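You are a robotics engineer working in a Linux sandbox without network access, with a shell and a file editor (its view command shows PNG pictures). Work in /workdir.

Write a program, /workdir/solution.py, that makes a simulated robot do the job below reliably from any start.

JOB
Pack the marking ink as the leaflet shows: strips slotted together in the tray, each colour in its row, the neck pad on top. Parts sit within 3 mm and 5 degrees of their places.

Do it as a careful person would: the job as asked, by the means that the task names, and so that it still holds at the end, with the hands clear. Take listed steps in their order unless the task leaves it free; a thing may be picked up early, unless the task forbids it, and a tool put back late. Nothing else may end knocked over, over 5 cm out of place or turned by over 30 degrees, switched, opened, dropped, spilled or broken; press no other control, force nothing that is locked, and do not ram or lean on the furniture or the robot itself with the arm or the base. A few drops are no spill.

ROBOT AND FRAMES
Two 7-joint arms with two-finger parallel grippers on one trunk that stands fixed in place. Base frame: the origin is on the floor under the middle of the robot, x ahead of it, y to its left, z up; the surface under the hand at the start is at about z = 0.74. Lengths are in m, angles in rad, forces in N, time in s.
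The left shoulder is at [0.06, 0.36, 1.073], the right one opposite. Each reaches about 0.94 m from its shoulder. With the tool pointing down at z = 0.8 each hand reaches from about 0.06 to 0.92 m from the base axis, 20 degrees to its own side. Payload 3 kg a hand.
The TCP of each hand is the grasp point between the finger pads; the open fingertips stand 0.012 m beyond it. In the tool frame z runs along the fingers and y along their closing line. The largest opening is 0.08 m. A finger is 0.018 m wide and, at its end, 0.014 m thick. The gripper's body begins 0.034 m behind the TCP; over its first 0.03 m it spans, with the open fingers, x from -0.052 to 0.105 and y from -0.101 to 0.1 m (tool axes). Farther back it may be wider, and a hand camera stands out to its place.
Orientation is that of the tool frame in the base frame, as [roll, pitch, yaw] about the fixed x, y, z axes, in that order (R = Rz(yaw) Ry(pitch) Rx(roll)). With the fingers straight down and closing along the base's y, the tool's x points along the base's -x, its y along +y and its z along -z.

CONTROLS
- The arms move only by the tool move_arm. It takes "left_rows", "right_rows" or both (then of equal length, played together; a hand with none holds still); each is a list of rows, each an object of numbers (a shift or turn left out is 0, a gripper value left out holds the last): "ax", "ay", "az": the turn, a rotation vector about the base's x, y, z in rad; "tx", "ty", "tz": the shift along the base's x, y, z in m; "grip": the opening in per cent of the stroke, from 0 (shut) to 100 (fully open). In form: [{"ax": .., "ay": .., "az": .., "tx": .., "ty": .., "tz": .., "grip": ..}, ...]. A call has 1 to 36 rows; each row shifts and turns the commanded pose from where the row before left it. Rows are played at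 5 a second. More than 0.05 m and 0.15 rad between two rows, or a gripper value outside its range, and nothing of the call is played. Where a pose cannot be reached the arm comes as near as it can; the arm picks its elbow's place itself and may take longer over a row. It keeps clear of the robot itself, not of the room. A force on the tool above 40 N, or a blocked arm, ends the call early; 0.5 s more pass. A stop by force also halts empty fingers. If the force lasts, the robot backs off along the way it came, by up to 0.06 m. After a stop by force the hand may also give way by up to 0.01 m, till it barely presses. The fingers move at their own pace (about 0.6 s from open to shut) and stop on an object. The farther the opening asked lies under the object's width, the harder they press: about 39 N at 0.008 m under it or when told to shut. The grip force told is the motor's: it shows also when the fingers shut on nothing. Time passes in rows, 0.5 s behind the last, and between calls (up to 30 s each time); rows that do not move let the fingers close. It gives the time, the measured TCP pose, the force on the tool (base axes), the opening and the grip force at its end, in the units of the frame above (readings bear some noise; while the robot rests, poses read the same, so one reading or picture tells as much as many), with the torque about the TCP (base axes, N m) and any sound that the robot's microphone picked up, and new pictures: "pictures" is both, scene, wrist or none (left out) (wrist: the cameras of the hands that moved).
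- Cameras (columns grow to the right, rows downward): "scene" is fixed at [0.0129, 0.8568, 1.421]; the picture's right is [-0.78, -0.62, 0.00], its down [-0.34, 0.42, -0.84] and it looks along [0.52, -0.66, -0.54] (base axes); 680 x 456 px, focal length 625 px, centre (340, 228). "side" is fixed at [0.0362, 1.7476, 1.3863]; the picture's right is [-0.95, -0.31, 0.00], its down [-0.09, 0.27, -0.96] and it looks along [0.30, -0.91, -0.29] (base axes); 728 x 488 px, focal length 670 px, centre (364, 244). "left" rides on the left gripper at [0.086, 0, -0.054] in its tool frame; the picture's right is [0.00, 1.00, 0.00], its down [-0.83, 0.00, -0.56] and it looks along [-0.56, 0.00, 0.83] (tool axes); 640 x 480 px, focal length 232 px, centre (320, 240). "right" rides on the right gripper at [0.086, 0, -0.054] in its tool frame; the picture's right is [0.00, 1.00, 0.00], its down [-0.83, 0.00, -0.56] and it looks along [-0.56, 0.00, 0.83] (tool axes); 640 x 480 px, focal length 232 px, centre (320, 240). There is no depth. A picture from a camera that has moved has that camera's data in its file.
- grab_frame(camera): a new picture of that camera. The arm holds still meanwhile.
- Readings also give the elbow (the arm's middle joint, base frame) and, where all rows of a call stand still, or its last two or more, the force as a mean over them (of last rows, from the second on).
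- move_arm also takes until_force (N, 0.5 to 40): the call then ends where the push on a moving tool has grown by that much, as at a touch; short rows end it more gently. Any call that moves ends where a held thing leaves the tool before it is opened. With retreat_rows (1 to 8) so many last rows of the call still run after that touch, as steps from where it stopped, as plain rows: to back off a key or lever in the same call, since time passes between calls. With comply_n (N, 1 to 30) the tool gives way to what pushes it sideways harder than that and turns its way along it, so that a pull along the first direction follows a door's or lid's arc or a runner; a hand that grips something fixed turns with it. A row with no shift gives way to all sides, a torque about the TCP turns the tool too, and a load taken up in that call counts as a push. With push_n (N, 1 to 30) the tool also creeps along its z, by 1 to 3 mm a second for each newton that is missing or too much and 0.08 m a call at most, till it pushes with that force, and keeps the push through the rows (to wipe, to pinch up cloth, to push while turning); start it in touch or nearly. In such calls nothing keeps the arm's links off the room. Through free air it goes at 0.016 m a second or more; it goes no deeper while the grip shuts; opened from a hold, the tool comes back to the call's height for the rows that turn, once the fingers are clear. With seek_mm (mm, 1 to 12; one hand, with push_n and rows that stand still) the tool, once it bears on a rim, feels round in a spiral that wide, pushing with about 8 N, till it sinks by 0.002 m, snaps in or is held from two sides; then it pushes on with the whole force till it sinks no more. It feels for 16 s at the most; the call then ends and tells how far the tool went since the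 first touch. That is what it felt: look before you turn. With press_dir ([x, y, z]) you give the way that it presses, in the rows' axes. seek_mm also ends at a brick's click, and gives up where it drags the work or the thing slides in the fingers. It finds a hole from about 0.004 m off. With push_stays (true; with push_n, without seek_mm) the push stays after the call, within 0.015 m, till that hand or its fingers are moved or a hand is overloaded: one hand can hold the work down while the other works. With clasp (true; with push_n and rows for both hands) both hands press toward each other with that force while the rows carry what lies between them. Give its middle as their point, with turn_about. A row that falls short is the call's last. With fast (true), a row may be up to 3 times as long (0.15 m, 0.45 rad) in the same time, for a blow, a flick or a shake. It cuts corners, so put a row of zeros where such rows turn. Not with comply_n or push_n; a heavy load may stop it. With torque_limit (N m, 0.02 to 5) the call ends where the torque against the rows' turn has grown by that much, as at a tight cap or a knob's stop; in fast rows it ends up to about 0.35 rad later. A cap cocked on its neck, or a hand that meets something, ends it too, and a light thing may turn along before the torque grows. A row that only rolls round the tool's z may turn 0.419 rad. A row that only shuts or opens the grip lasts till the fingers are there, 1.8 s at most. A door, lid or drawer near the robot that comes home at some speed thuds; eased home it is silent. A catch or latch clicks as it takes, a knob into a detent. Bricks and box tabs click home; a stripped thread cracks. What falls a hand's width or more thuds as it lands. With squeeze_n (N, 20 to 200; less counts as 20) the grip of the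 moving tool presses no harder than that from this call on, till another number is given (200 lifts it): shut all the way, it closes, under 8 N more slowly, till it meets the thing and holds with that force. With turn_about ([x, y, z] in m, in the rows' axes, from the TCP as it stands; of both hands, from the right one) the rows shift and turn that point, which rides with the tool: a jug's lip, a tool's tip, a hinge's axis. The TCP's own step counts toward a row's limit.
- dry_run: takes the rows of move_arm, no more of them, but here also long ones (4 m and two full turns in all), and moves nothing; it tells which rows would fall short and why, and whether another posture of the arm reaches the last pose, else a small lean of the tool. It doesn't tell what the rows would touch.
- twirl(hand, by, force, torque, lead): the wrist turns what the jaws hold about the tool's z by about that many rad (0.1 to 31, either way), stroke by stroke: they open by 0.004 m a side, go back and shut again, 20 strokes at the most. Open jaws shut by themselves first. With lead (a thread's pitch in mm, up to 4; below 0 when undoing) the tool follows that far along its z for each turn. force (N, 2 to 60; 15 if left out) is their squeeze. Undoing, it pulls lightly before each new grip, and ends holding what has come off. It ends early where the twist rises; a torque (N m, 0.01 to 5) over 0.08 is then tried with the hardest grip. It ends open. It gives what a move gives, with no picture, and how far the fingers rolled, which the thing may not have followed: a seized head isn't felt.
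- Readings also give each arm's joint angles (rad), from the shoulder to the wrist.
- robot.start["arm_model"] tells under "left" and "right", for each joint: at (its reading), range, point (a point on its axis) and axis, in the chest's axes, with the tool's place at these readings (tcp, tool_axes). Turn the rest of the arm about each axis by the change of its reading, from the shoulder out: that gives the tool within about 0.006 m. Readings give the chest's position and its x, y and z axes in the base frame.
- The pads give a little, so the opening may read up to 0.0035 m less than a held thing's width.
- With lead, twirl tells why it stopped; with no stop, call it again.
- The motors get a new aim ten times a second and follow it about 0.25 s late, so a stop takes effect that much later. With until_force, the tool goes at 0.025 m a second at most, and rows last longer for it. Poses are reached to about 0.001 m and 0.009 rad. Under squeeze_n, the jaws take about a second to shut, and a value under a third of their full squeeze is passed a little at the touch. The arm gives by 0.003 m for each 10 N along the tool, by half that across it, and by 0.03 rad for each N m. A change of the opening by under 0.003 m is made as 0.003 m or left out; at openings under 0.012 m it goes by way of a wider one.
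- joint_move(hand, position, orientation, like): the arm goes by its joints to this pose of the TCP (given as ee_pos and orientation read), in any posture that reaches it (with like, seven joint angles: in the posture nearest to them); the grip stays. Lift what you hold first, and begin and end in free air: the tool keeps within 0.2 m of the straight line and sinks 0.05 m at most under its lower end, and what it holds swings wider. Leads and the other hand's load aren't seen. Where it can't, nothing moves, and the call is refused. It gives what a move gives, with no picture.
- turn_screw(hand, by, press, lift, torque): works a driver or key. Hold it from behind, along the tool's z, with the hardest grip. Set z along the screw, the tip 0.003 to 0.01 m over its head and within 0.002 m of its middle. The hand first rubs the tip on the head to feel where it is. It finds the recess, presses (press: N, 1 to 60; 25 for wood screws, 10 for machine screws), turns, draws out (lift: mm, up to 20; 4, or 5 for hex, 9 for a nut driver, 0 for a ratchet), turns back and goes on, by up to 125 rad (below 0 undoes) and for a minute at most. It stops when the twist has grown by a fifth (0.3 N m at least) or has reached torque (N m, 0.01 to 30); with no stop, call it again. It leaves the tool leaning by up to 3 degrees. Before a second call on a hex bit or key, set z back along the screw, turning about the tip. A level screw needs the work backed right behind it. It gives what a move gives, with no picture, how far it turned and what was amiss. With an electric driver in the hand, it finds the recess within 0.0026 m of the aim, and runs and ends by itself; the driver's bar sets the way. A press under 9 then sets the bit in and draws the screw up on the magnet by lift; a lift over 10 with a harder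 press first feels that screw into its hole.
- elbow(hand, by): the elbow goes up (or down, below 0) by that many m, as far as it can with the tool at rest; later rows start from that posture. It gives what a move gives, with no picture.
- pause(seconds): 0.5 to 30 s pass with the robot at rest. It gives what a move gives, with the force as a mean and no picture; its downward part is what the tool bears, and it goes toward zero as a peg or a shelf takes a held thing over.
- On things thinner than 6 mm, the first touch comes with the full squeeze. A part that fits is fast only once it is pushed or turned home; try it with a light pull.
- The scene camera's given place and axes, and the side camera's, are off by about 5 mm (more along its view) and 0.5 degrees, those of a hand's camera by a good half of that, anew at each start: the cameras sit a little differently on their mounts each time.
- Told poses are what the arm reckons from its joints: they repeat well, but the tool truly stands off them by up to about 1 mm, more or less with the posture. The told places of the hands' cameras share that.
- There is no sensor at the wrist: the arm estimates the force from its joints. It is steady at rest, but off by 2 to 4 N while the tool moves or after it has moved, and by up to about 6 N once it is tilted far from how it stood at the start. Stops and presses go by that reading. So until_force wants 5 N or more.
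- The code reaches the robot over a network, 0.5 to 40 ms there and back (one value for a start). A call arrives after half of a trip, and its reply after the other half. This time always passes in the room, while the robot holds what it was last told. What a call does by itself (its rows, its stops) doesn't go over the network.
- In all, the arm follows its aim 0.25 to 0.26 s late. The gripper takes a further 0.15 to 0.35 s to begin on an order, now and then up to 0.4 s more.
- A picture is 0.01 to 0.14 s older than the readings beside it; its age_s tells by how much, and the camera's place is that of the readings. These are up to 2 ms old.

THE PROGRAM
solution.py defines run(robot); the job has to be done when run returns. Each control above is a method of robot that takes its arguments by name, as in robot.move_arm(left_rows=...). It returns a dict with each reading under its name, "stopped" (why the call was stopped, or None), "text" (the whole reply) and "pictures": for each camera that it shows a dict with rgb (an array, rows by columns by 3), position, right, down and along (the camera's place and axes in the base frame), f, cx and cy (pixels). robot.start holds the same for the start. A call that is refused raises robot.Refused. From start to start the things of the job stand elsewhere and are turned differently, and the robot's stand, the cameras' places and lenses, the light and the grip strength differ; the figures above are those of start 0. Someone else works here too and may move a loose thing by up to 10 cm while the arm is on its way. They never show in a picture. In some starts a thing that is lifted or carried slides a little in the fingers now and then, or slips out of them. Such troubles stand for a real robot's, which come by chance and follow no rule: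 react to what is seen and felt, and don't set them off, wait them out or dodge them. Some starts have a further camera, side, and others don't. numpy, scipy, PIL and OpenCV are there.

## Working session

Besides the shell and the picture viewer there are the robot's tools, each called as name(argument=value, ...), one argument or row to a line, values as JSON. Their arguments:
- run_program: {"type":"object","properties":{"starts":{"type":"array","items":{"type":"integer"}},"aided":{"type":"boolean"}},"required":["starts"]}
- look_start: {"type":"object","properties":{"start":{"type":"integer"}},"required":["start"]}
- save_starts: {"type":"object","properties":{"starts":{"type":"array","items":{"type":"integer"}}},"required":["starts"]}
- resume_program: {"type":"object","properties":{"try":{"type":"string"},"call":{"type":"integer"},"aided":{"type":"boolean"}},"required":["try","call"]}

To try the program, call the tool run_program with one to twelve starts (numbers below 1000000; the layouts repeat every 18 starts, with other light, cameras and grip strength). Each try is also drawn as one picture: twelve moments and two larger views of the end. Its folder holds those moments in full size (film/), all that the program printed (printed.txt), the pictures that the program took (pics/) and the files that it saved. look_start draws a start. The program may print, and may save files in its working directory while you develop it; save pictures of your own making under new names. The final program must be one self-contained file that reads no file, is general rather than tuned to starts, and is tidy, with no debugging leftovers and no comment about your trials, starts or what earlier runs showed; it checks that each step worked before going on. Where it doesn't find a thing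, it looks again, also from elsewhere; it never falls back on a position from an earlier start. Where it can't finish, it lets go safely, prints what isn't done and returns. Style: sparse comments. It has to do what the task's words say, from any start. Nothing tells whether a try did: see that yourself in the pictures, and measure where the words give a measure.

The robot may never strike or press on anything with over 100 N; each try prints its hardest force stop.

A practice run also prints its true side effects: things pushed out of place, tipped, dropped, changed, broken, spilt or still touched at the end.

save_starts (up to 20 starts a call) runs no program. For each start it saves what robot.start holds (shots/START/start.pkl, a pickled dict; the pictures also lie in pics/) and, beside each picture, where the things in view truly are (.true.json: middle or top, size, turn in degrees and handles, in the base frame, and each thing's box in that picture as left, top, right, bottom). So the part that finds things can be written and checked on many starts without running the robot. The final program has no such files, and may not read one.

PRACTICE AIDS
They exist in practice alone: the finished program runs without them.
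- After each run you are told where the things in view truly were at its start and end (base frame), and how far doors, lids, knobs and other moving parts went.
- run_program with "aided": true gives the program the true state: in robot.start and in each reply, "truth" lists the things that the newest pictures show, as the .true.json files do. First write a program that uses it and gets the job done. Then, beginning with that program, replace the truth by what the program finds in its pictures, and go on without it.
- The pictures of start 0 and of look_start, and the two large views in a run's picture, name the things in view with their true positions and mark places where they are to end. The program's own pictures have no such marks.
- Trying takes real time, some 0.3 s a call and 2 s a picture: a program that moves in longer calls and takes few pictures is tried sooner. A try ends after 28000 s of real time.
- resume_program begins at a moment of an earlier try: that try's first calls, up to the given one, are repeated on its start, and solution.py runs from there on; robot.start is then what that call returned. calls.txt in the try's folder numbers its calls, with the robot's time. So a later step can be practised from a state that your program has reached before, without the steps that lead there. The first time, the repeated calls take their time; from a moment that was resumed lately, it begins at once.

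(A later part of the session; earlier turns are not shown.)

```bash
cd /workdir && wc -l src/*.py && cat src/f_job.py
```

```text
   108 src/a_geom.py
   263 src/b_things.py
   345 src/c_see.py
   234 src/d_hand.py
   269 src/e_job.py
   666 src/f_job.py
   191 src/z_debug.py
  2076 total
# ---------------------------------------------------------------- the job

CARRY = TABLE + .12
LOOKOUTS = (
    {"left": (((.50, .40, 1.06), 0, -.3), ((.64, .14, 1.06), 0, -.2)),
     "right": (((.47, -.28, 1.06), 0, -.3), ((.68, -.16, 1.06), 0, -.2))},
    {"left": (((.66, .46, 1.06), -1.2, -.2), ((.42, .12, 1.06), -1.2, -.3)),
     "right": (((.42, -.10, 1.06), 1.2, -.3), ((.70, -.40, 1.06), 1.0, -.1))},
)
MEETING = (.46, 0, 1.02)
NUDGES = .002 * np.array([(0, 0, 0), (0, 1, 0), (0, -1, 0), (1, 0, 0), (-1, 0, 0)])
PLAY = .0023
ELBOW_ROOM = .13
SETBACKS = 20
Plan = collections.namedtuple("Plan", "hand thing grasp pick index put")


def carried(T, thing, grasp):
    """The tool pose over T at which the thing, held by this grasp, clears all others."""
    return moved(T, dz=max(CARRY - apply(T @ inverse(grasp.T), thing.hull)[:, 2].min(), .03))


def best_poses(hand, thing, T, grasp, opening, points):
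    """Tool poses that hold the thing at T by this grasp, each with its cost, cheapest first."""
    found, rise = [], carried(T @ grasp.T, thing, grasp)[2, 3] - (T @ grasp.T)[2, 3]
    points = points[np.linalg.norm(points - T[:3, 3], axis=1) < .42]
    for variant in thing.variants(T):
        pose = variant @ grasp.T
        cost = max(hand.strain(pose), hand.strain(moved(pose, dz=rise)))
        if cost < np.inf and (gap := clearance(pose, opening, points)) > .0015:
            found.append((cost + 1.5 * ramp(gap, .012, .0015), pose))
    return sorted(found, key=lambda option: option[0])


class Job:
    def __init__(self, robot):
        self.hands = [Hand(robot, name) for name in ("left", "right")]
        self.bench = Bench()
        self.active, self.rounds = self.hands[0], 0

    def other(self, hand):
        return self.hands[hand is self.hands[0]]

    # ---- moving about

    def route(self, hand, start, goal, thing=None, grasp=None):
        """Goals that lead from start to goal within reach and clear of all things, or None."""
        points = np.vstack([self.bench.obstacles(thing), self.other(hand).bulk])
        tree = cKDTree(points) if thing else None

        def margin(T):
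            load = tree.query(apply(T @ inverse(grasp.T), thing.bulk))[0].min() - .01 if thing else 1
            return min(load, hand.stretch(T) - .17, .714 - hand.stretch(T), clearance(T, .04, points) - .006)

        def passable(path):
            """Only the way out of a tight place may be narrow."""
            ahead, behind = itertools.tee(map(margin, path))
            return all(after > min(before + .002, 0) for before, after in zip(behind, itertools.islice(ahead, 1, None)))

        middle = (hand.coordinates(start) + hand.coordinates(goal)) / 2
        inward = -np.array([np.cos(hand.bearing(middle)), np.sin(hand.bearing(middle))])
        detours = [[]] + [[moved(posed(middle), *inward * pull, rise)] for pull, rise in (
            (.07, 0), (0, .05), (.15, .03), (-.1, 0), (.08, .09), (.25, .08), (.1, .15))]
        for via in detours:
            goals = via + [goal]
            if passable([T for A, B in zip([start] + via, goals) for T in hand.between(A, B, .025, .15)][:-1]):
                return goals
        return None

    def can_go(self, hand, goal, *further):
        way = self.route(hand, hand.aim, goal, hand.load, hand.grasp)
        return bool(way) and hand.reaches(way + list(further))

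    def move(self, hand, goal, **options):
        self.active, way = hand, self.route(hand, hand.aim, goal, hand.load, hand.grasp)
        if not way:
            raise Trouble("there is no clear way")
        # A loaded arm that has run into its joints' ends can't be unwound.
        if hand.load and not hand.reaches(way):
            hand.missed.append(goal)
            raise Trouble("the arm would fall short")
        return hand.go(*way, **options)

    def park(self, hand):
        if apart(hand.aim, hand.rest) > .01:
            self.move(hand, hand.rest, exact=False)
            hand.settle()

    def make_way(self, hand):
        self.park(self.other(hand))
        self.active = hand

    def travel(self, hand, goal, **options):
        self.make_way(hand)
        return self.move(hand, goal, **options)

    # ---- looking

    def look_from(self, hand, T):
        return hand.unmasked(self.travel(hand, T, opening=None if hand.load else .08, look=True, exact=False))

    def look_round(self):
        self.rounds += 1
        return [self.look_from(hand, tool(*spot)) for hand in sorted(self.hands, key=lambda h: h is not self.active)
                for spot in LOOKOUTS[(self.rounds - 1) % 2][hand.name]]

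    def nearest(self, xy):
        return min(self.hands, key=lambda hand: np.linalg.norm(hand.shoulder[:2] - xy))

    def look_closely(self, xy, hand):
        """Views of one spot with the wrist turned this way and that."""
        bearing, points, views = hand.bearing(xy), self.bench.obstacles(), []
        inward = -np.array([np.cos(bearing), np.sin(bearing)])
        self.make_way(hand)
        for turn, height, lean in ((1.4, .26, 0), (.7, .2, 0), (0, .21, -.25), (-.7, .2, 0), (-1.6, .26, 0)):
            z, yaw = TABLE + height + .04 * bool(hand.load), bearing + hand.side * turn
            poses = (tool((*(xy + inward * pull), z), yaw, lean) for pull in np.r_[.02:.5:.01, 0:-.2:-.01])
            T = next((T for T in poses if .25 < hand.stretch(T) < .69 and clearance(T, .08, points) > .029), None)
            if T is not None and self.can_go(hand, T):
                views.append(self.look_from(hand, T))
        return views

    def look_about(self, xy):
        """Views of one spot from above and aslant from all sides."""
        hand, points = self.nearest(xy), self.bench.obstacles()
        views = self.look_closely(xy, hand)
        for x, y, z in lathe([(.18, TABLE + .21)], 6):
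            poses = [tool((xy[0] + x, xy[1] + y, z), np.arctan2(y, x) + turn) for turn in (-1.8, 1.8)]
            T = min(poses, key=hand.strain)
            if hand.strain(T) < 1.2 and clearance(T, .08, points) > .029 and self.can_go(hand, T):
                views.append(self.look_from(hand, T))
        return views

    def survey(self, mishap):
        """Find all things anew, looking closer and from elsewhere for as long as something is amiss."""
        bench, views, visited = self.bench, self.look_round(), []
        former = bench.scattered
        for _ in range(7):
            complete = bench.take_stock(views, [thing for thing in former if thing not in bench.scattered])
            spots = [stray.middle[:2] for stray in bench.strays]
            if not complete:
                spots += [mishap] + [thing.middle[:2] for thing in former if bench.missing(thing.name) and all(
                    apart(thing.T, other.T) > .02 for other in bench.scattered)] + [bench.tray.xy]
            spots = [spot for spot in spots if all(np.linalg.norm(spot - other) > .12 for other in visited)]
            if complete and not spots:
                return
            visited += spots[:1]
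            views += self.look_about(spots[0]) if spots else self.look_round()
        raise Stuck("not all parts can be found")

    def calibrate(self, hand, lookouts):
        """Learn the seat of the hand's camera from near and far views of the tray."""
        tray = self.bench.tray
        views, hand.mount.T, hand.mount.swell = self.look_closely(tray.xy, hand), np.eye(4), 0.0
        match = fit(tray, views, tray.T, reaches=(16, 12, 8, 5, 3, 2, 2, 2), mount=hand.mount)
        if match.share < .7 or match.clash > .05:
            hand.mount.T, hand.mount.swell = np.eye(4), 0.0
            raise Trouble("the views of the tray disagree")
        far = [view for view in lookouts if view.mount is hand.mount]
        tray.T = fit(tray, views + far, match.T, reaches=(4, 3, 2, 2), mount=hand.mount).T
        return views

    def prepare(self):
        self.bench = bench = Bench()
        views = self.look_round()
        for thing in (bench.tray, bench.leaflet):
            thing.T = next(iter(search(thing, views, bench.area, 1)), None)
            if thing.T is None:
                raise Trouble(f"the {thing.name} is not in sight")
        for hand in sorted(self.hands, key=lambda h: h is not self.active):
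            views += self.calibrate(hand, views)
        bench.find_worktop(views)
        if not bench.take_stock(views) and not bench.take_stock(views := self.look_round() + self.look_round()):
            raise Trouble("not all parts can be found")
        bench.lay_out(bench.read_leaflet(views))

    # ---- planning

    def put_poses(self, hand, thing, T, grasp, points):
        if grasp.use != "pack" and (grasp.use != "stand" or self.bench.tray.covers(T[:3, 3])):
            return []
        return best_poses(hand, thing, T, grasp, grasp.narrow, points)[:2]

    def plans(self, things, targets):
        """Ways to take one of the things and set it down at one of the targets (None: only to take it),
        the cheapest first."""
        options = []
        around = [self.bench.obstacles(thing) for thing in things]
        everything = around[0] if len(things) == 1 else self.bench.obstacles()
        for grasp, hand in itertools.product(things[0].grasps, self.hands):
            if len(options) >= 8 and grasp.cost > sorted(cost for cost, _ in options)[7]:
                continue
            starts = [(*start, thing) for thing, points in zip(things, around)
                      for start in best_poses(hand, thing, thing.T, grasp, grasp.wide, points)[:2]]
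            ends = [(0, None, None)] if targets is None else [
                (*end, index) for index, T in enumerate(targets if starts else ())
                for end in self.put_poses(hand, things[0], T, grasp, everything)]
            base = grasp.cost + .2 * (hand is not self.active)
            options += [(base + a + b, Plan(hand, thing, grasp, pick, index, put))
                        for (a, pick, thing), (b, put, index) in itertools.product(starts, ends)]
        return [plan for _, plan in sorted(options, key=lambda option: option[0])]

    def choose(self, things, targets=None, later=()):
        """The first plan that the arm can follow. A grasp that can't put the thing down has to allow passing it on."""
        plans = (plan for plan in self.plans(things, targets) if plan.grasp.use in ("pack", "stand")
                 or self.meetings(plan.hand, plan.thing, plan.grasp, later, .014))
        for plan in itertools.islice(plans, 12):
            hand, thing, grasp, pick, _, put = plan
            self.make_way(hand)
            over = carried(pick, thing, grasp)
            onward = [] if put is None else self.route(hand, over, carried(put, thing, grasp), thing, grasp)
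            if onward is not None and self.can_go(hand, over, pick, over, *onward, *[put][:len(onward)]):
                return plan
        return None

    def can_take(self, thing, points=None):
        points = self.bench.obstacles(thing) if points is None else points
        return any(best_poses(hand, thing, thing.T, grasp, grasp.wide, points)
                   for grasp in thing.grasps for hand in self.hands)

    def rests(self, thing, targets=()):
        """Poses at which the thing can be put down, such that a hand can bring it on to the targets."""
        bench = self.bench
        spots = bench.rack.vacant if isinstance(thing, Strip) else bench.free_spots(thing.room, thing)
        return list(itertools.islice((T for T in spots[:24] if not targets or self.plans([thing.at(T)], targets)), 6))

    def meetings(self, giver, thing, held, targets, gap):
        """Grasps for the other hand, each with a pose in the air at which to pass it the load. They are those
        that serve for a target, or else those that leave room for the giver to take it back by one that does."""
        taker, points = self.other(giver), self.bench.obstacles(thing)
        turns = thing.variants(np.eye(4))[::len(thing.turns) // 8 or 1]

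        def grasps(hand=None):
            return [grasp._replace(T=turn @ grasp.T) for grasp in thing.grasps if grasp.use != "lift" and (
                not hand or any(self.put_poses(hand, thing, T, grasp, points) for T in targets)) for turn in turns]

        options = [grasp for grasp in grasps(taker) if room_for(held, grasp, gap)]
        if not options:
            last = grasps(giver)
            options = [grasp for grasp in grasps() if room_for(held, grasp, gap)
                       and (not last or any(room_for(grasp, other) for other in last))]
        found = []
        for grasp in sorted(options, key=lambda grasp: grasp.cost)[:32]:
            A, B = held.T, grasp.T
            axes = [5 * (backed(A, .2) - backed(B, .2))[:3, 3], (A + B)[:3, 2]]
            facing = Rotation.align_vectors([(0, giver.side, 0), (0, 0, -1)], axes)[0].as_rotvec()
            poses = [frame(MEETING, turn) @ frame(turn=facing) @ frame(-(A + B)[:3, 3] / 2)
                     for turn in grid((0, -.3, .3), (0, -.3), (0, -.5, .5, -1, 1))]
            costs = [grasp.cost + giver.strain(T @ A) + taker.strain(T @ B) + 2 * abs(((T @ A) - (T @ B))[0, 2])
                     for T in poses]
            found.append((min(costs), grasp, poses[np.argmin(costs)]))
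        return [(grasp, T) for cost, grasp, T in sorted(found, key=lambda option: option[0]) if cost < np.inf]

    # ---- handling

    def take(self, plan):
        bench, (hand, thing, grasp, pose) = self.bench, plan[:4]
        seen = bench.rack if thing in bench.rack.strips else thing
        link = inverse(seen.T) @ pose
        unclear = thing.tint == "card" and thing.astray or thing is bench.pad and thing.on_tray
        view = self.travel(hand, carried(pose, thing, grasp), opening=grasp.wide, look=True)
        # A single view places a fallen or half hidden card less well than the many that found it.
        bench.refresh(copy.copy(seen) if unclear else seen, view, .02 if unclear else .01)
        pose = seen.T @ link
        deeper, step = (.008, .002) if grasp.use == "lift" else (0, .04)
        touched = hand.feel(backed(pose, .03)) if thing.astray else hand.go(backed(pose, .03))
        if touched or hand.feel(backed(pose, -deeper), look=True, step=step) > deeper + .002:
            raise Trouble(f"something is in the way at the {thing.name}")
        if not thing.astray:
            match = fit(seen, [hand.view()], seen.T)
            if match.share < .25 or apart(match.T, seen.T) > .006:
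                raise Trouble(f"the {seen.name} has moved")
        hand.seize(thing, grasp, pose)
        bench.held = thing
        bench.remove(thing)

    def pick(self, plan):
        self.take(plan)
        plan.hand.go(carried(plan.hand.aim, plan.thing, plan.hand.grasp))

    def release(self, hand, opening):
        hand.grip(opening)
        hand.load = self.bench.held = None
< truncated lines 293-380 >
...sp.use)
            raise Trouble(f"the {thing.name} does not go down to its place")
        self.release(hand, hand.grasp.narrow)
        thing.T = T
        if early > .01 and anchor and thing is not bench.pad:
            self.press_home(hand, thing, pose, early)
        return hand.go(over, look=True)

    @staticmethod
    def press_home(hand, thing, pose, early):
        """A part that touched too soon has slid in the fingers or is stuck; a press on its top tells which."""
        touch = moved(pose, dz=thing.body[:, 2].max() - apply(pose, grid((-.009, .009), [0], [.012]))[:, 2].min())
        hand.go(moved(touch, dz=early + .015))
        hand.grip(0)
        if hand.feel(moved(touch, dz=-.003), force=12) > .007:
            raise Trouble(f"the {thing.name} is stuck above its place")

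    def bring(self, targets):
        """Pass the load between the hands till one can set it down at a target, the first ones preferred.
        Gives that hand, the target's index and the load's pose there."""
        for _ in range(4):
            hand = next(hand for hand in self.hands if hand.load)
            thing, grasp = hand.load, hand.grasp
            self.make_way(hand)
            for index, T in enumerate(targets):
                for _, pose in self.put_poses(hand, thing, T, grasp, self.bench.obstacles()):
                    if self.can_go(hand, carried(pose, thing, grasp), pose):
                        return hand, index, pose @ inverse(grasp.T)
            self.hand_over(hand, targets)
        raise Trouble(f"the {thing.name} can't be set down")

    def set_down(self, hand, T):
        thing = hand.load
        self.put(hand, T, self.bench.rack if isinstance(thing, Strip) else None)
        self.bench.rest(thing)

    def seated(self, place, thing, view):
        self.bench.refresh(self.bench.tray, view, .015)
        T = self.bench.tray.T @ place.at
        return shows_strip([view], thing, T) if isinstance(thing, Strip) else shows_cap([view], thing, T)

    def centre_pad(self, place):
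        """Measure the pad on the tray and tell whether it stays so, or else slide it to its place.
        Lifted, it could catch under the caps."""
        tray, pad = self.bench.tray, self.bench.pad
        views = self.look_about(tray.xy)
        base = fit(tray, [view.behind([pad.body]) for view in views], tray.T)
        top = fit(pad, views, pad.T, reaches=(8, 5, 3, 2, 2))
        if not (base.good and top.good):
            raise Trouble("the neck pad does not show on the tray")
        tray.T, pad.T = base.T, top.T
        off = apart(pad.T, tray.T @ place.at)
        if off > .002 and place.redone < 2 and (plan := self.choose([pad])):
            hand, place.redone = plan.hand, place.redone + 1
            T = pad.like(tray.T @ place.at, plan.pick @ inverse(plan.grasp.T))
            self.take(plan)
            hand.go(T @ hand.grasp.T)
            self.release(hand, hand.grasp.narrow)
            pad.T = T
            hand.go(carried(hand.aim, pad, hand.grasp))
            return False
        place.report(off)
        place.part = pad
        return True

    def inspect(self):
        """Measure the packed bottles; one that stands off its place counts as loose again. Tells if none does."""
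        bench = self.bench
        views = self.look_closely(bench.tray.xy, self.nearest(bench.tray.xy))
        if not bench.locate(bench.tray, views):
            raise Trouble("the tray is not in sight")
        for place in (place for place in bench.places if isinstance(place.part, Bottle)):
            T = bench.tray.T @ place.at
            match = match_in_cell(views, place.part, T)
            off = apart(match.T, T) if match else 0
            if off > PLAY and place.redone < 2 and self.plans([place.part], [T]):
                bench.scattered.append(place.part.at(match.T))
                place.part, place.redone = None, place.redone + 1
            else:
                place.report(off)
        return not bench.strays

    def next_things(self, name):
        """Things of which one is to be moved now: a fallen one that may be in the way, else the parts that are due."""
        bench = self.bench
        due = [thing for thing in bench.loose if thing.name == name]
        for thing in bench.strays:
            if thing.tint == "card" or thing.middle[2] > TABLE + .025:
                on_tray = cKDTree(bench.tray.body).query(thing.body)[0].min() < .01 or bench.tray.covers(thing.middle)
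                others = [other for other in due if other is not thing]
                if on_tray or not any(map(self.can_take, others)) or self.can_take(thing):
                    return [thing]
        return due

    def step(self, places):
        """Bring one part to one of these places, or a step nearer to that; tells whether it is packed."""
        bench = self.bench
        if bench.pad.on_tray:
            return self.centre_pad(places[0])
        things = self.next_things(places[0].name)
        targets = [bench.tray.T @ place.at for place in places if place.name == things[0].name]
        if plan := self.choose(things, targets):
            self.pick(plan)
            hand, index, T = plan.hand, plan.index, plan.put @ inverse(plan.grasp.T)
        elif plan := self.choose(things, later=targets):
            rests = self.rests(plan.thing, targets)
            self.pick(plan)
            hand, index, T = self.bring(targets + rests)
        else:
            self.make_room(things[0])
            return False
        if index >= len(targets):
            self.set_down(hand, T)
            return False
        view = self.put(hand, T, bench.tray)
        if plan.thing is bench.pad:
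            return False
        if not self.seated(places[index], plan.thing, view):
            raise Trouble(f"the {plan.thing.name} does not sit right")
        places[index].part = plan.thing
        for stray in [thing for thing in bench.strays if thing.tint == "card"][:1]:
            self.survey(stray.middle[:2])
        return True

    # ---- things that no hand can take where they are

    def make_room(self, thing):
        """Move something out of the way, or drag the thing to where it can be taken."""
        bench, around = self.bench, cKDTree(apply(thing.T, thing.hull)[:, :2])
        gaps = {other: around.query(apply(other.T, other.hull)[:, :2])[0].min()
                for other in bench.loose if other is not thing and not isinstance(other, Strip)}
        near = sorted((other for other in gaps if gaps[other] < ELBOW_ROOM), key=gaps.get)
        blockers = [other for k, other in enumerate(near, 1) if self.can_take(thing, bench.obstacles(thing, *near[:k]))]
        if not (any(self.set_aside(other, around) for other in blockers[:1]) or self.drag(thing, 0)
                or any(self.set_aside(other, around) for other in near[:3]) or self.drag(thing, .4)):
            raise Stuck(f"no hand can take the {thing.name}")

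    def set_aside(self, thing, around):
        spots = self.bench.free_spots(thing.room, thing)
        for T in [T for T in spots if around.query(T[:2, 3])[0] > ELBOW_ROOM + thing.room][:20]:
            if plan := self.choose([thing], [T]):
                self.pick(plan)
                self.set_down(plan.hand, plan.put @ inverse(plan.grasp.T))
                return True
        return False

    def shifts(self, thing, points, rubbing):
        """Shifts that bring a fallen thing to where it can be taken; that part of it may rub on other things."""
        up, height, _, drawn, pushed = thing.lying()
        level = Rotation.align_vectors([(0, 0, 1)], [up])[0].as_rotvec()
        T = frame((*thing.middle[:2], TABLE + height), level) @ frame(-thing.middle) @ thing.T
        area = apply(T, thing.bulk)
        props = cKDTree(area[:, :2]).query(points[:, :2])[0] < .012
        others = cKDTree(points[~props & (points[:, 2] < TABLE + .08), :2])
        options = []
        for shift in (length * way for length in np.arange(.04, .28, .03) for way in drawn + pushed):
            swept = area + np.linspace(0, 1, 24)[:, None, None] * shift
            rubbed = np.mean(others.query(swept[..., :2])[0].min(0) < .008)
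            if rubbed <= rubbing and self.bench.on_worktop(area + shift).all():
                options.append((rubbed, shift))
        return (shift for _, shift in sorted(options, key=lambda option: option[0])
                if all(self.can_take(thing.at(moved(T, *part * shift)), points) for part in (.8, 1)))

    @staticmethod
    def strokes(thing, shift):
        """Where the fingertips begin in order to shift the thing, their way, and the hand's method for it."""
        up, height, spots, _, pushed = thing.lying()
        if any(way @ unit(shift) > .9 for way in pushed):
            behind = spots.mean(0) - .043 * unit(shift)
            return [((*behind[:2], TABLE + z), shift + .011 * unit(shift), Hand.push) for z in (.012, .022, .028)]
        spots = sorted(spots, key=lambda spot: spot[2] - .3 * spot @ unit(shift))
        return [(spot + up * height, shift + (0, 0, TABLE + height - spot[2]), Hand.wipe) for spot in spots]

    def drag(self, thing, rubbing):
        """Move a fallen thing with the shut fingers to where it can be taken."""
        if not thing.astray or thing is self.bench.pad:
            return False
        points = self.bench.obstacles(thing)
        for shift in itertools.islice(self.shifts(thing, points, rubbing), 12):
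            for (tip, way, method), lean, hand, yaw in itertools.product(
                    self.strokes(thing, shift), (0, -.4, .4, .8), self.hands, np.radians(np.arange(0, 360, 30))):
                start = backed(tool(tip, yaw, lean), .012 + .009 * abs(lean))
                end = moved(start, *way)
                path = [moved(start, dz=CARRY - tip[2]), start, end, moved(end, dz=CARRY - tip[2] - way[2])]
                if max(map(hand.strain, path)) < 2.2 and all(
                        clearance(pose, 0, points) > .002 for pose in [start] + hand.between(start, end, .015)):
                    self.make_way(hand)
                    if self.route(hand, path[3], hand.rest) and self.can_go(hand, *path):
                        self.move(hand, path[0], opening=0)
                        method(hand, start, way * (1, 1, 0))
                        hand.go(moved(hand.aim, dz=path[3][2, 3] - hand.aim[2, 3]), exact=False)
                        self.survey((thing.middle + shift)[:2])
                        return True
        return False

    # ---- setbacks

    def withdraw(self):
        """Draw the working hand back and up, with its load if it still has it."""
        bench, hand = self.bench, self.active
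        for each in self.hands:
            each.load = each.load if each.holding else None
        bench.held = self.hands[0].load or self.hands[1].load
        if hand.load:
            rise = carried(hand.aim, hand.load, hand.grasp)[2, 3] - hand.aim[2, 3]
        else:
            if hand.reply[hand.name + "_grip_force"] > 5:
                hand.grip(min(hand.opening + .013, .08))
            if clearance(hand.aim, hand.opening, np.vstack([bench.obstacles(), self.other(hand).bulk])) < .02:
                hand.go(backed(hand.aim, .03), exact=False)
            rise = CARRY + .088 - hand.aim[2, 3]
        if rise > .031:
            hand.go(moved(hand.aim, dz=rise), exact=False)

    def put_back(self):
        if self.bench.held:
            hand, _, T = self.bring(self.rests(self.bench.held))
            self.set_down(hand, T)

    def lay_down(self):
        """Lower the load onto free table however it sits in the fingers, and tell where."""
        for hand in (hand for hand in self.hands if hand.load):
            thing, grasp = hand.load, hand.grasp
            self.make_way(hand)
            for spot in (T[:3, 3] for room in (.13, .1, .07, .04) for T in self.bench.free_spots(room)[:12]):
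                T = tool(spot, hand.bearing(spot))
                low = moved(T, dz=max(TABLE - apply(T @ inverse(grasp.T), thing.bulk)[:, 2].min(), .014))
                if self.can_go(hand, over := carried(low, thing, grasp), low):
                    self.move(hand, over)
                    hand.feel(low)
                    self.release(hand, grasp.wide)
                    hand.go(over)
                    return spot[:2]
            raise Stuck(f"there is no room for the {thing.name}")
        return None

    def work(self):
        setbacks = lost = 0
        while True:
            try:
                if lost:
                    spot = self.active.T[:2, 3]
                    self.active.shunned.append(self.active.T)
                    self.withdraw()
                    if lost > 2 and self.bench.held:
                        spot = self.lay_down()
                if not self.bench.stages:
                    self.prepare()
                elif lost:
                    self.survey(spot)
                    self.put_back()
                lost = 0
                stage = next((stage for stage in self.bench.stages if not all(place.part for place in stage)), None)
                if not stage:
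                    return
                closing = stage is self.bench.stages[-1] and not (self.bench.strays or self.bench.pad.on_tray)
                if closing and not self.inspect():
                    continue
                setbacks += 1
                if self.step([place for place in stage if not place.part]):
                    setbacks = 0
                    for hand in self.hands:
                        hand.shunned, hand.missed = [], []
                if setbacks > SETBACKS:
                    raise Trouble(f"the {stage[0].name} can't be brought to its place")
            except Trouble as trouble:
                setbacks, lost = setbacks + (6 if isinstance(trouble, Stuck) else 2), lost + 1
                if setbacks > SETBACKS:
                    raise

    def let_go(self):
        """Lower the load where it is, till it touches."""
        for hand in (hand for hand in self.hands if hand.load):
            above = hand.aim
            hand.feel(moved(above, dz=TABLE - hand.bulk[:, 2].min()))
            self.release(hand, hand.grasp.wide)
            hand.go(above, exact=False)

    def finish(self):
        """Leave with empty hands, whatever came before."""
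        parking = [lambda hand=hand: self.park(hand) for hand in self.hands]
        for action in (self.withdraw, self.put_back, self.lay_down, self.let_go, *parking):
            try:
                action()
            except Trouble as trouble:
                print("While clearing the hands:", trouble)


def run(robot):
    job = Job(robot)
    try:
        job.work()
    except Trouble as trouble:
        left = collections.Counter(PARTS) - collections.Counter(part.name for part in job.bench.packed)
        print(f"Stopped, since {trouble}. Not packed:", ", ".join(f"{count} x {name}" for name, count in left.items()))
    job.finish()
```

```bash
cd /workdir && cat src/e_job.py
```

```text
# ---------------------------------------------------------------- what is where

class Bench:
    """The poses of all things, and the places in the tray, stage by stage."""

    def __init__(self):
        self.tray, self.rack, self.pad, self.leaflet = Tray(), Rack(), Pad(), Leaflet()
        self.scattered, self.stages = [], []
        self.held = self.worktop = None
        self.area, self.wall = np.array([(.15, 1.1), (-.7, .8)]), np.zeros((0, 3))

    @property
    def places(self):
        return [place for stage in self.stages for place in stage]

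    @property
    def packed(self):
        return [place.part for place in self.places if place.part]

    @property
    def loose(self):
        for strip in self.rack.strips:
            strip.T = None if self.rack.T is None else self.rack.T @ strip.slot
        return [thing for thing in (*self.rack.strips, *self.scattered, self.pad)
                if thing.T is not None and thing is not self.held and thing not in self.packed]

    @property
    def strays(self):
        return [thing for thing in self.loose if thing.astray]

    def missing(self, name):
        return PARTS[name] - sum(thing.name == name for thing in self.loose + self.packed + [self.held] if thing)

    def things(self, *but):
        for place in self.places:
            if place.part:
                place.part.T = self.tray.T @ place.at
        return [thing for thing in (self.tray, self.rack, self.leaflet, *self.loose, *self.packed)
                if thing.T is not None and thing not in but]

    def obstacles(self, *but):
        return np.vstack([self.wall] + [apply(thing.T, thing.hull) for thing in self.things(*but)])

    def on_worktop(self, points, margin=.02):
        return np.all([self.worktop.find_simplex((points + off)[:, :2]) >= 0 for off in lathe([(margin, 0)], 8)], 0)

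    def at_hand(self, points):
        """Which of these points lie low over the table, or a little beyond its edge."""
        low, high = self.area.T
        return np.all((points > (*low - .06, TABLE - .007)) & (points < (*high + .06, TABLE + .19)), 1)

    def free_spots(self, room, *but):
        """Well spread poses on the table with that much room round them, the roomy and central ones first."""
        spots = grid(np.arange(.2, 1, .015), np.arange(-.7, .7, .015), [TABLE])
        taken = [self.obstacles(*but)] + [apply(T, Pad.holes) for T in (self.tray.T, self.pad.T) if T is not None]
        gap = cKDTree(np.vstack(taken)[:, :2]).query(spots[:, :2])[0]
        appeal = 3 * np.minimum(gap, .1) - np.hypot(spots[:, 0] - .5, spots[:, 1])
        before_back = spots[:, 0] + room < self.worktop.max_bound[0]
        free, chosen = (gap > room) & before_back & self.on_worktop(spots, max(.6 * room, .03)), []
        for spot in spots[free][np.argsort(-appeal[free])]:
            if all(np.linalg.norm(spot - other) > .06 for other in chosen):
                chosen.append(spot)
        return [frame(spot) for spot in chosen]

    def locate(self, thing, views):
        """Find the thing where it was, or else by a search."""
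        matches = [] if thing.T is None else [fit(thing, views, thing.T)]
        if not any(m.good and m.share > .6 for m in matches):
            matches += [fit(thing.at(T), views, T) for T in search(thing, views, self.area, 3)]
        best = max((m for m in matches if m.good), key=lambda m: m.merit, default=None)
        if best:
            thing.T = thing.like(best.T, thing.T)
        return best

    def refresh(self, thing, view, within):
        """Fit a thing anew that should not have moved by more than that."""
        match = fit(thing, [view], thing.T)
        shift = np.linalg.norm(apply(match.T, thing.hull) - apply(thing.T, thing.hull), axis=1).max()
        if not match.good or shift > within:
            raise Trouble(f"the {thing.name} is not where it was")
        thing.T = match.T

    def find_worktop(self, views):
        """The part of the table that is within reach: the large pale areas at its height.
        Behind the leaflet comes the wall; the strip of table before it is left alone."""
        xs, ys = np.arange(.1, .93, .01), np.arange(-1, 1, .01)
        spots = grid(xs, ys, [TABLE])
        tint, seen = np.swapaxes([view.read("pale", spots) for view in views], 0, 1)
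        pale = ((tint * seen).sum(0) > .6 * (seen.sum(0) + .5)).reshape(len(xs), len(ys))
        labels = ndimage.label(ndimage.binary_opening(pale, iterations=2))[0].ravel()
        large = (labels > 0) & (np.bincount(labels)[labels] > 200)
        if not large.any():
            raise Trouble("the table is not in sight")
        spots, back = spots[large, :2], apply(self.leaflet.T, self.leaflet.hull)[:, 0].max() + .05
        self.wall = grid([back], ys[::3], TABLE + np.arange(0, .5, .03))
        self.worktop = Delaunay(spots[spots[:, 0] < back - .11])
        self.area = np.c_[spots.min(0), spots.max(0) + (.08, 0)]

    def add_bottles(self, ink, matches):
        for match in sorted(matches, key=lambda m: -m.merit):
            axis, shoulder = match.T[:3, 2], apply(match.T, (0, 0, .055))
            propped = cKDTree(self.obstacles()).query(apply(match.T, Bottle.hull))[0].min() < .02
            tilt = 0 if axis[2] > (.99 if propped else .9) else np.arccos(axis[2])
            if not tilt and shoulder[2] < TABLE + (.063 if propped else .07):
                shoulder[2] = TABLE + .055
            bottle = Bottle(ink, flat(*shoulder, np.arctan2(axis[1], axis[0])) @ tipped(tilt, 0))
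            others = [thing for thing in self.things() if isinstance(thing, Bottle)]
            in_cell = bottle.upright and self.tray.covers(bottle.middle) and bottle.T[2, 3] < TABLE + .02
            borne = propped or bottle.body[:, 2].min() < TABLE + .008
            if (self.missing(bottle.name) and borne and not in_cell and bottle.middle[2] > TABLE + .014
                    and all(np.linalg.norm(bottle.middle - other.middle) > .03 for other in others)):
                self.scattered.append(bottle)

    def find_bottles(self, views, former):
        for ink, model in ((ink, Bottle(ink)) for ink in INKS):
            if self.missing(model.name):
                old, new = ([fit(model, views, T, reaches=(5, 3, 2)) for T in poses] for poses in (
                    [b.T for b in former if b.tint == ink and not b.astray], search(model, views, self.area, 8)))
                self.add_bottles(ink, [m for m in old if m.fair] + [m for m in new if m.good])
        for ink in INKS:
            for _ in range(self.missing(ink + " bottle")):
                count = len(self.scattered)
                self.add_bottles(ink, self.match_hidden(ink, views, [b.T for b in former if b.tint == ink]))
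                if len(self.scattered) == count or not self.missing(ink + " bottle"):
                    break

    def match_hidden(self, ink, views, poses):
        """Matches for a bottle in any pose, from what the known bottles and the tray leave in sight."""
        bottles, model, matches = [thing for thing in self.things() if isinstance(thing, Bottle)], Bottle(ink), []
        high = [view.behind([bottle.body for bottle in bottles]) for view in views]
        low = [view.behind([self.tray.body]) for view in high]
        fallen = [FallenBottle(ink, lie) for lie in FallenBottle.lies]
        count = min(4 + len(views) // 2, 14)
        poses = poses + search(model, low, self.area, 2) + search(fallen[0], low, self.area, count, .7)
        poses += [T for each in fallen for T in search(each, high, self.area, count // 3, .7)]
        for T in poses:
            middle = model.at(T).middle
            if all(np.linalg.norm(middle - bottle.middle) > .025 for bottle in bottles):
                raised = self.tray.covers(middle) or middle[2] > TABLE + .055
                cover = [(thing.middle, thing.body) for thing in (bottles if raised else [self.tray, *bottles])]
                rest = [view.behind([body for at, body in cover if view.distance(at) < view.distance(middle)])
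                        for view in views]
                shoulder = frame(apply(T, (0, 0, .055)))
                matches.append(fit(model.at(T), rest, T, (.02,) * 3 + (.3,) * 3, shoulder, (8, 5, 3, 2, 2)))
        return [match for match in matches if match.good and match.hits > 40]

    def find_in_tray(self, views):
        """Look for missing parts at the empty places, where they may have dropped in."""
        for place in self.places:
            T = self.tray.T @ place.at
            if place.name.endswith("strip"):
                strip = Strip(place.name == "long strip")
                if not place.part and self.missing(place.name) and shows_strip(views, strip, T):
                    place.part = strip
            for bottle in (Bottle(ink, T) for ink in INKS if place.name.endswith("bottle")):
                if not place.part and self.missing(bottle.name) and match_in_cell(views, bottle, T):
                    if bottle.name == place.name:
                        place.part = bottle
                    else:
                        self.scattered.append(bottle)

    def find_card(self, thing, views):
        """Find a strip or the pad in whatever pose it has fallen; its slots or holes tell the faces apart."""
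        thing.astray, thing.T, found = True, None, []
        cuts, known = copy.copy(thing), cKDTree(self.obstacles())
        cuts.parts, middle, is_strip = [], thing.face.mean(0), isinstance(thing, Strip)
        flip = frame(middle, (np.pi, 0, 0)) @ frame(-middle)
        for T in card_poses(thing, views, known, self.at_hand) + (self.rack.vacant if is_strip else []):
            for T in [T, T @ flip]:
                match = fit(thing, views, T, (.02,) * 3 + (.2,) * 3, T @ frame(middle), (8, 5, 3, 2, 2))
                face = apply(match.T, thing.face)
                brown = tints(views, "brown", .8 * spread(borders(face)).reshape(-1, 3) + .2 * face.mean(0))
                if match.good and match.share > .45 and match.hits > 200 and brown.mean() > (.9 if is_strip else .6):
                    detail = fit(cuts, views, match.T, (.001,) * 6, reaches=(2, 2))
                    lines = support(borders(face), views, known).mean()
                    found.append((match.merit * lines * (.5 + detail.share), match.T))
        merit, T = max(found, key=lambda option: option[0], default=(0, None))
        thing.T = T if merit > 1.6 else None
        return thing.T is not None

    def find_pad(self, views):
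        """Look for the pad round the necks of the bottles, then on the table, then in any pose."""
        pad, former = self.pad, None if self.pad.astray or self.pad.on_tray else self.pad.T
        pad.T, pad.astray = self.tray.T @ flat(0, 0, RIM), False
        collars = (pad.holes[:, None] + grid((-.014, .014), (-.014, .014), [0])).reshape(-1, 3)
        if len(self.packed) == len(self.places) - 1:
            match = fit(pad, views, pad.T, reaches=(8, 5, 3, 2, 2))
            if match.good and tints(views, "card", apply(match.T, collars)).mean() > .55:
                pad.T = match.T
                return
        pad.T = former
        match = self.locate(pad, views)
        if not match or match.share < .5:
            self.find_card(pad, views)

    def take_stock(self, views, former=()):
        """Update every pose from the views; tells whether all things were found. Bottles are sought first
        where they were last seen, and where the former ones stood."""
        if not self.locate(self.tray, views):
            return False
        former, self.scattered = [*self.scattered, *former], []
        found = [self.locate(self.leaflet, views), self.locate(self.rack, views) or not self.rack.strips]
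        if self.pad is not self.held and self.pad not in self.packed:
            self.find_pad(views)
        self.find_in_tray(views)
        self.find_bottles(views, former)
        for strip in (Strip(long) for long in (True, True, False, False, False)):
            if all(found) and self.missing(strip.name) and self.find_card(strip, views):
                self.scattered.append(strip)
        return all(found) and not any(map(self.missing, PARTS))

    def remove(self, thing):
        self.rack.strips = [strip for strip in self.rack.strips if strip is not thing]
        self.scattered = [other for other in self.scattered if other is not thing]

    def rest(self, thing):
        """Note that the thing has been put down on the table or into the rack."""
        if isinstance(thing, Strip):
            thing.slot = min(Rack.slots, key=lambda slot: apart(self.rack.T @ slot, thing.T))
            self.rack.strips.append(thing)
        elif isinstance(thing, Bottle):
            self.scattered.append(thing)

    def read_leaflet(self, views):
        """The order of the colours, from left to right in the leaflet's view from above."""
        votes = np.array([[tints(views, ink, apply(self.leaflet.T, row)).sum() for ink in INKS]
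                          for row in Leaflet.rows])
        order = max(itertools.permutations(range(4)), key=lambda order: votes[range(4), order].sum())
        if np.sum(votes.argmax(1) == order) < 3:
            raise Trouble("the leaflet can't be read")
        return [INKS[j] for j in order]

    def lay_out(self, order):
        self.tray.T = self.tray.like(self.tray.T, self.leaflet.T @ flat(0, 0, 0, -np.pi / 2))
        self.stages = [[Place("long strip", flat(0, y, .004)) for y in (-PITCH / 2, PITCH / 2)],
                       [Place("short strip", flat(x, 0, .004, np.pi / 2)) for x in (-PITCH, 0, PITCH)]]
        self.stages += [[Place(ink + " bottle", flat(PITCH * (k - 1.5), y, .004)) for y in (-PITCH, 0, PITCH)]
                        for k, ink in enumerate(order)]
        self.stages += [[Place("neck pad", flat(0, 0, RIM))]]


def shows_strip(views, strip, T):
    """Whether both halves of the strip's top edge show as a bright ridge."""
    xs, hits, total = np.linspace(.006 - strip.half, strip.half - .006, 40), np.zeros(40), np.zeros(40)
    for view in views:
        light, seen = view.rgb.mean(2), view.read("card", apply(T, grid(xs, [0], [STRIP_HEIGHT])))[1]
        left, top, right = (np.array([sample(light, view.project(apply(T, grid(xs, [y + side], [STRIP_HEIGHT]))))
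                                      for y in np.linspace(-.001, .001, 5)]) for side in (-.0035, 0, .0035))
        hits += max((top > 1.08 * np.maximum(left, right)) & seen, key=np.sum)
        total += seen
    return hits.sum() > .35 * max(total.sum(), 12) and all(
        hits[half].sum() >= .25 * total[half].sum() for half in (xs < 0, xs > 0))


def shows_cap(views, bottle, T):
    tint = tints(views, bottle.tint, apply(T, lathe([(.006, .09), (.005, .095)], 8)))
    return len(tint) >= 4 and tint.mean() > .6


def match_in_cell(views, bottle, T):
    """The match of a bottle that stands in the tray at about T, from the views that look down on it, or None."""
    cap = apply(T, (0, 0, .092))
    steep = [view for view in views if view.T[2, 3] - cap[2] > .75 * view.distance(cap)]
    if steep and shows_cap(steep, bottle, T):
        match = fit(bottle, steep, T, (.002, .002, 0, 0, 0, 0), reaches=(5, 3, 2, 2))
        return match if match.fair else None
    return None
```

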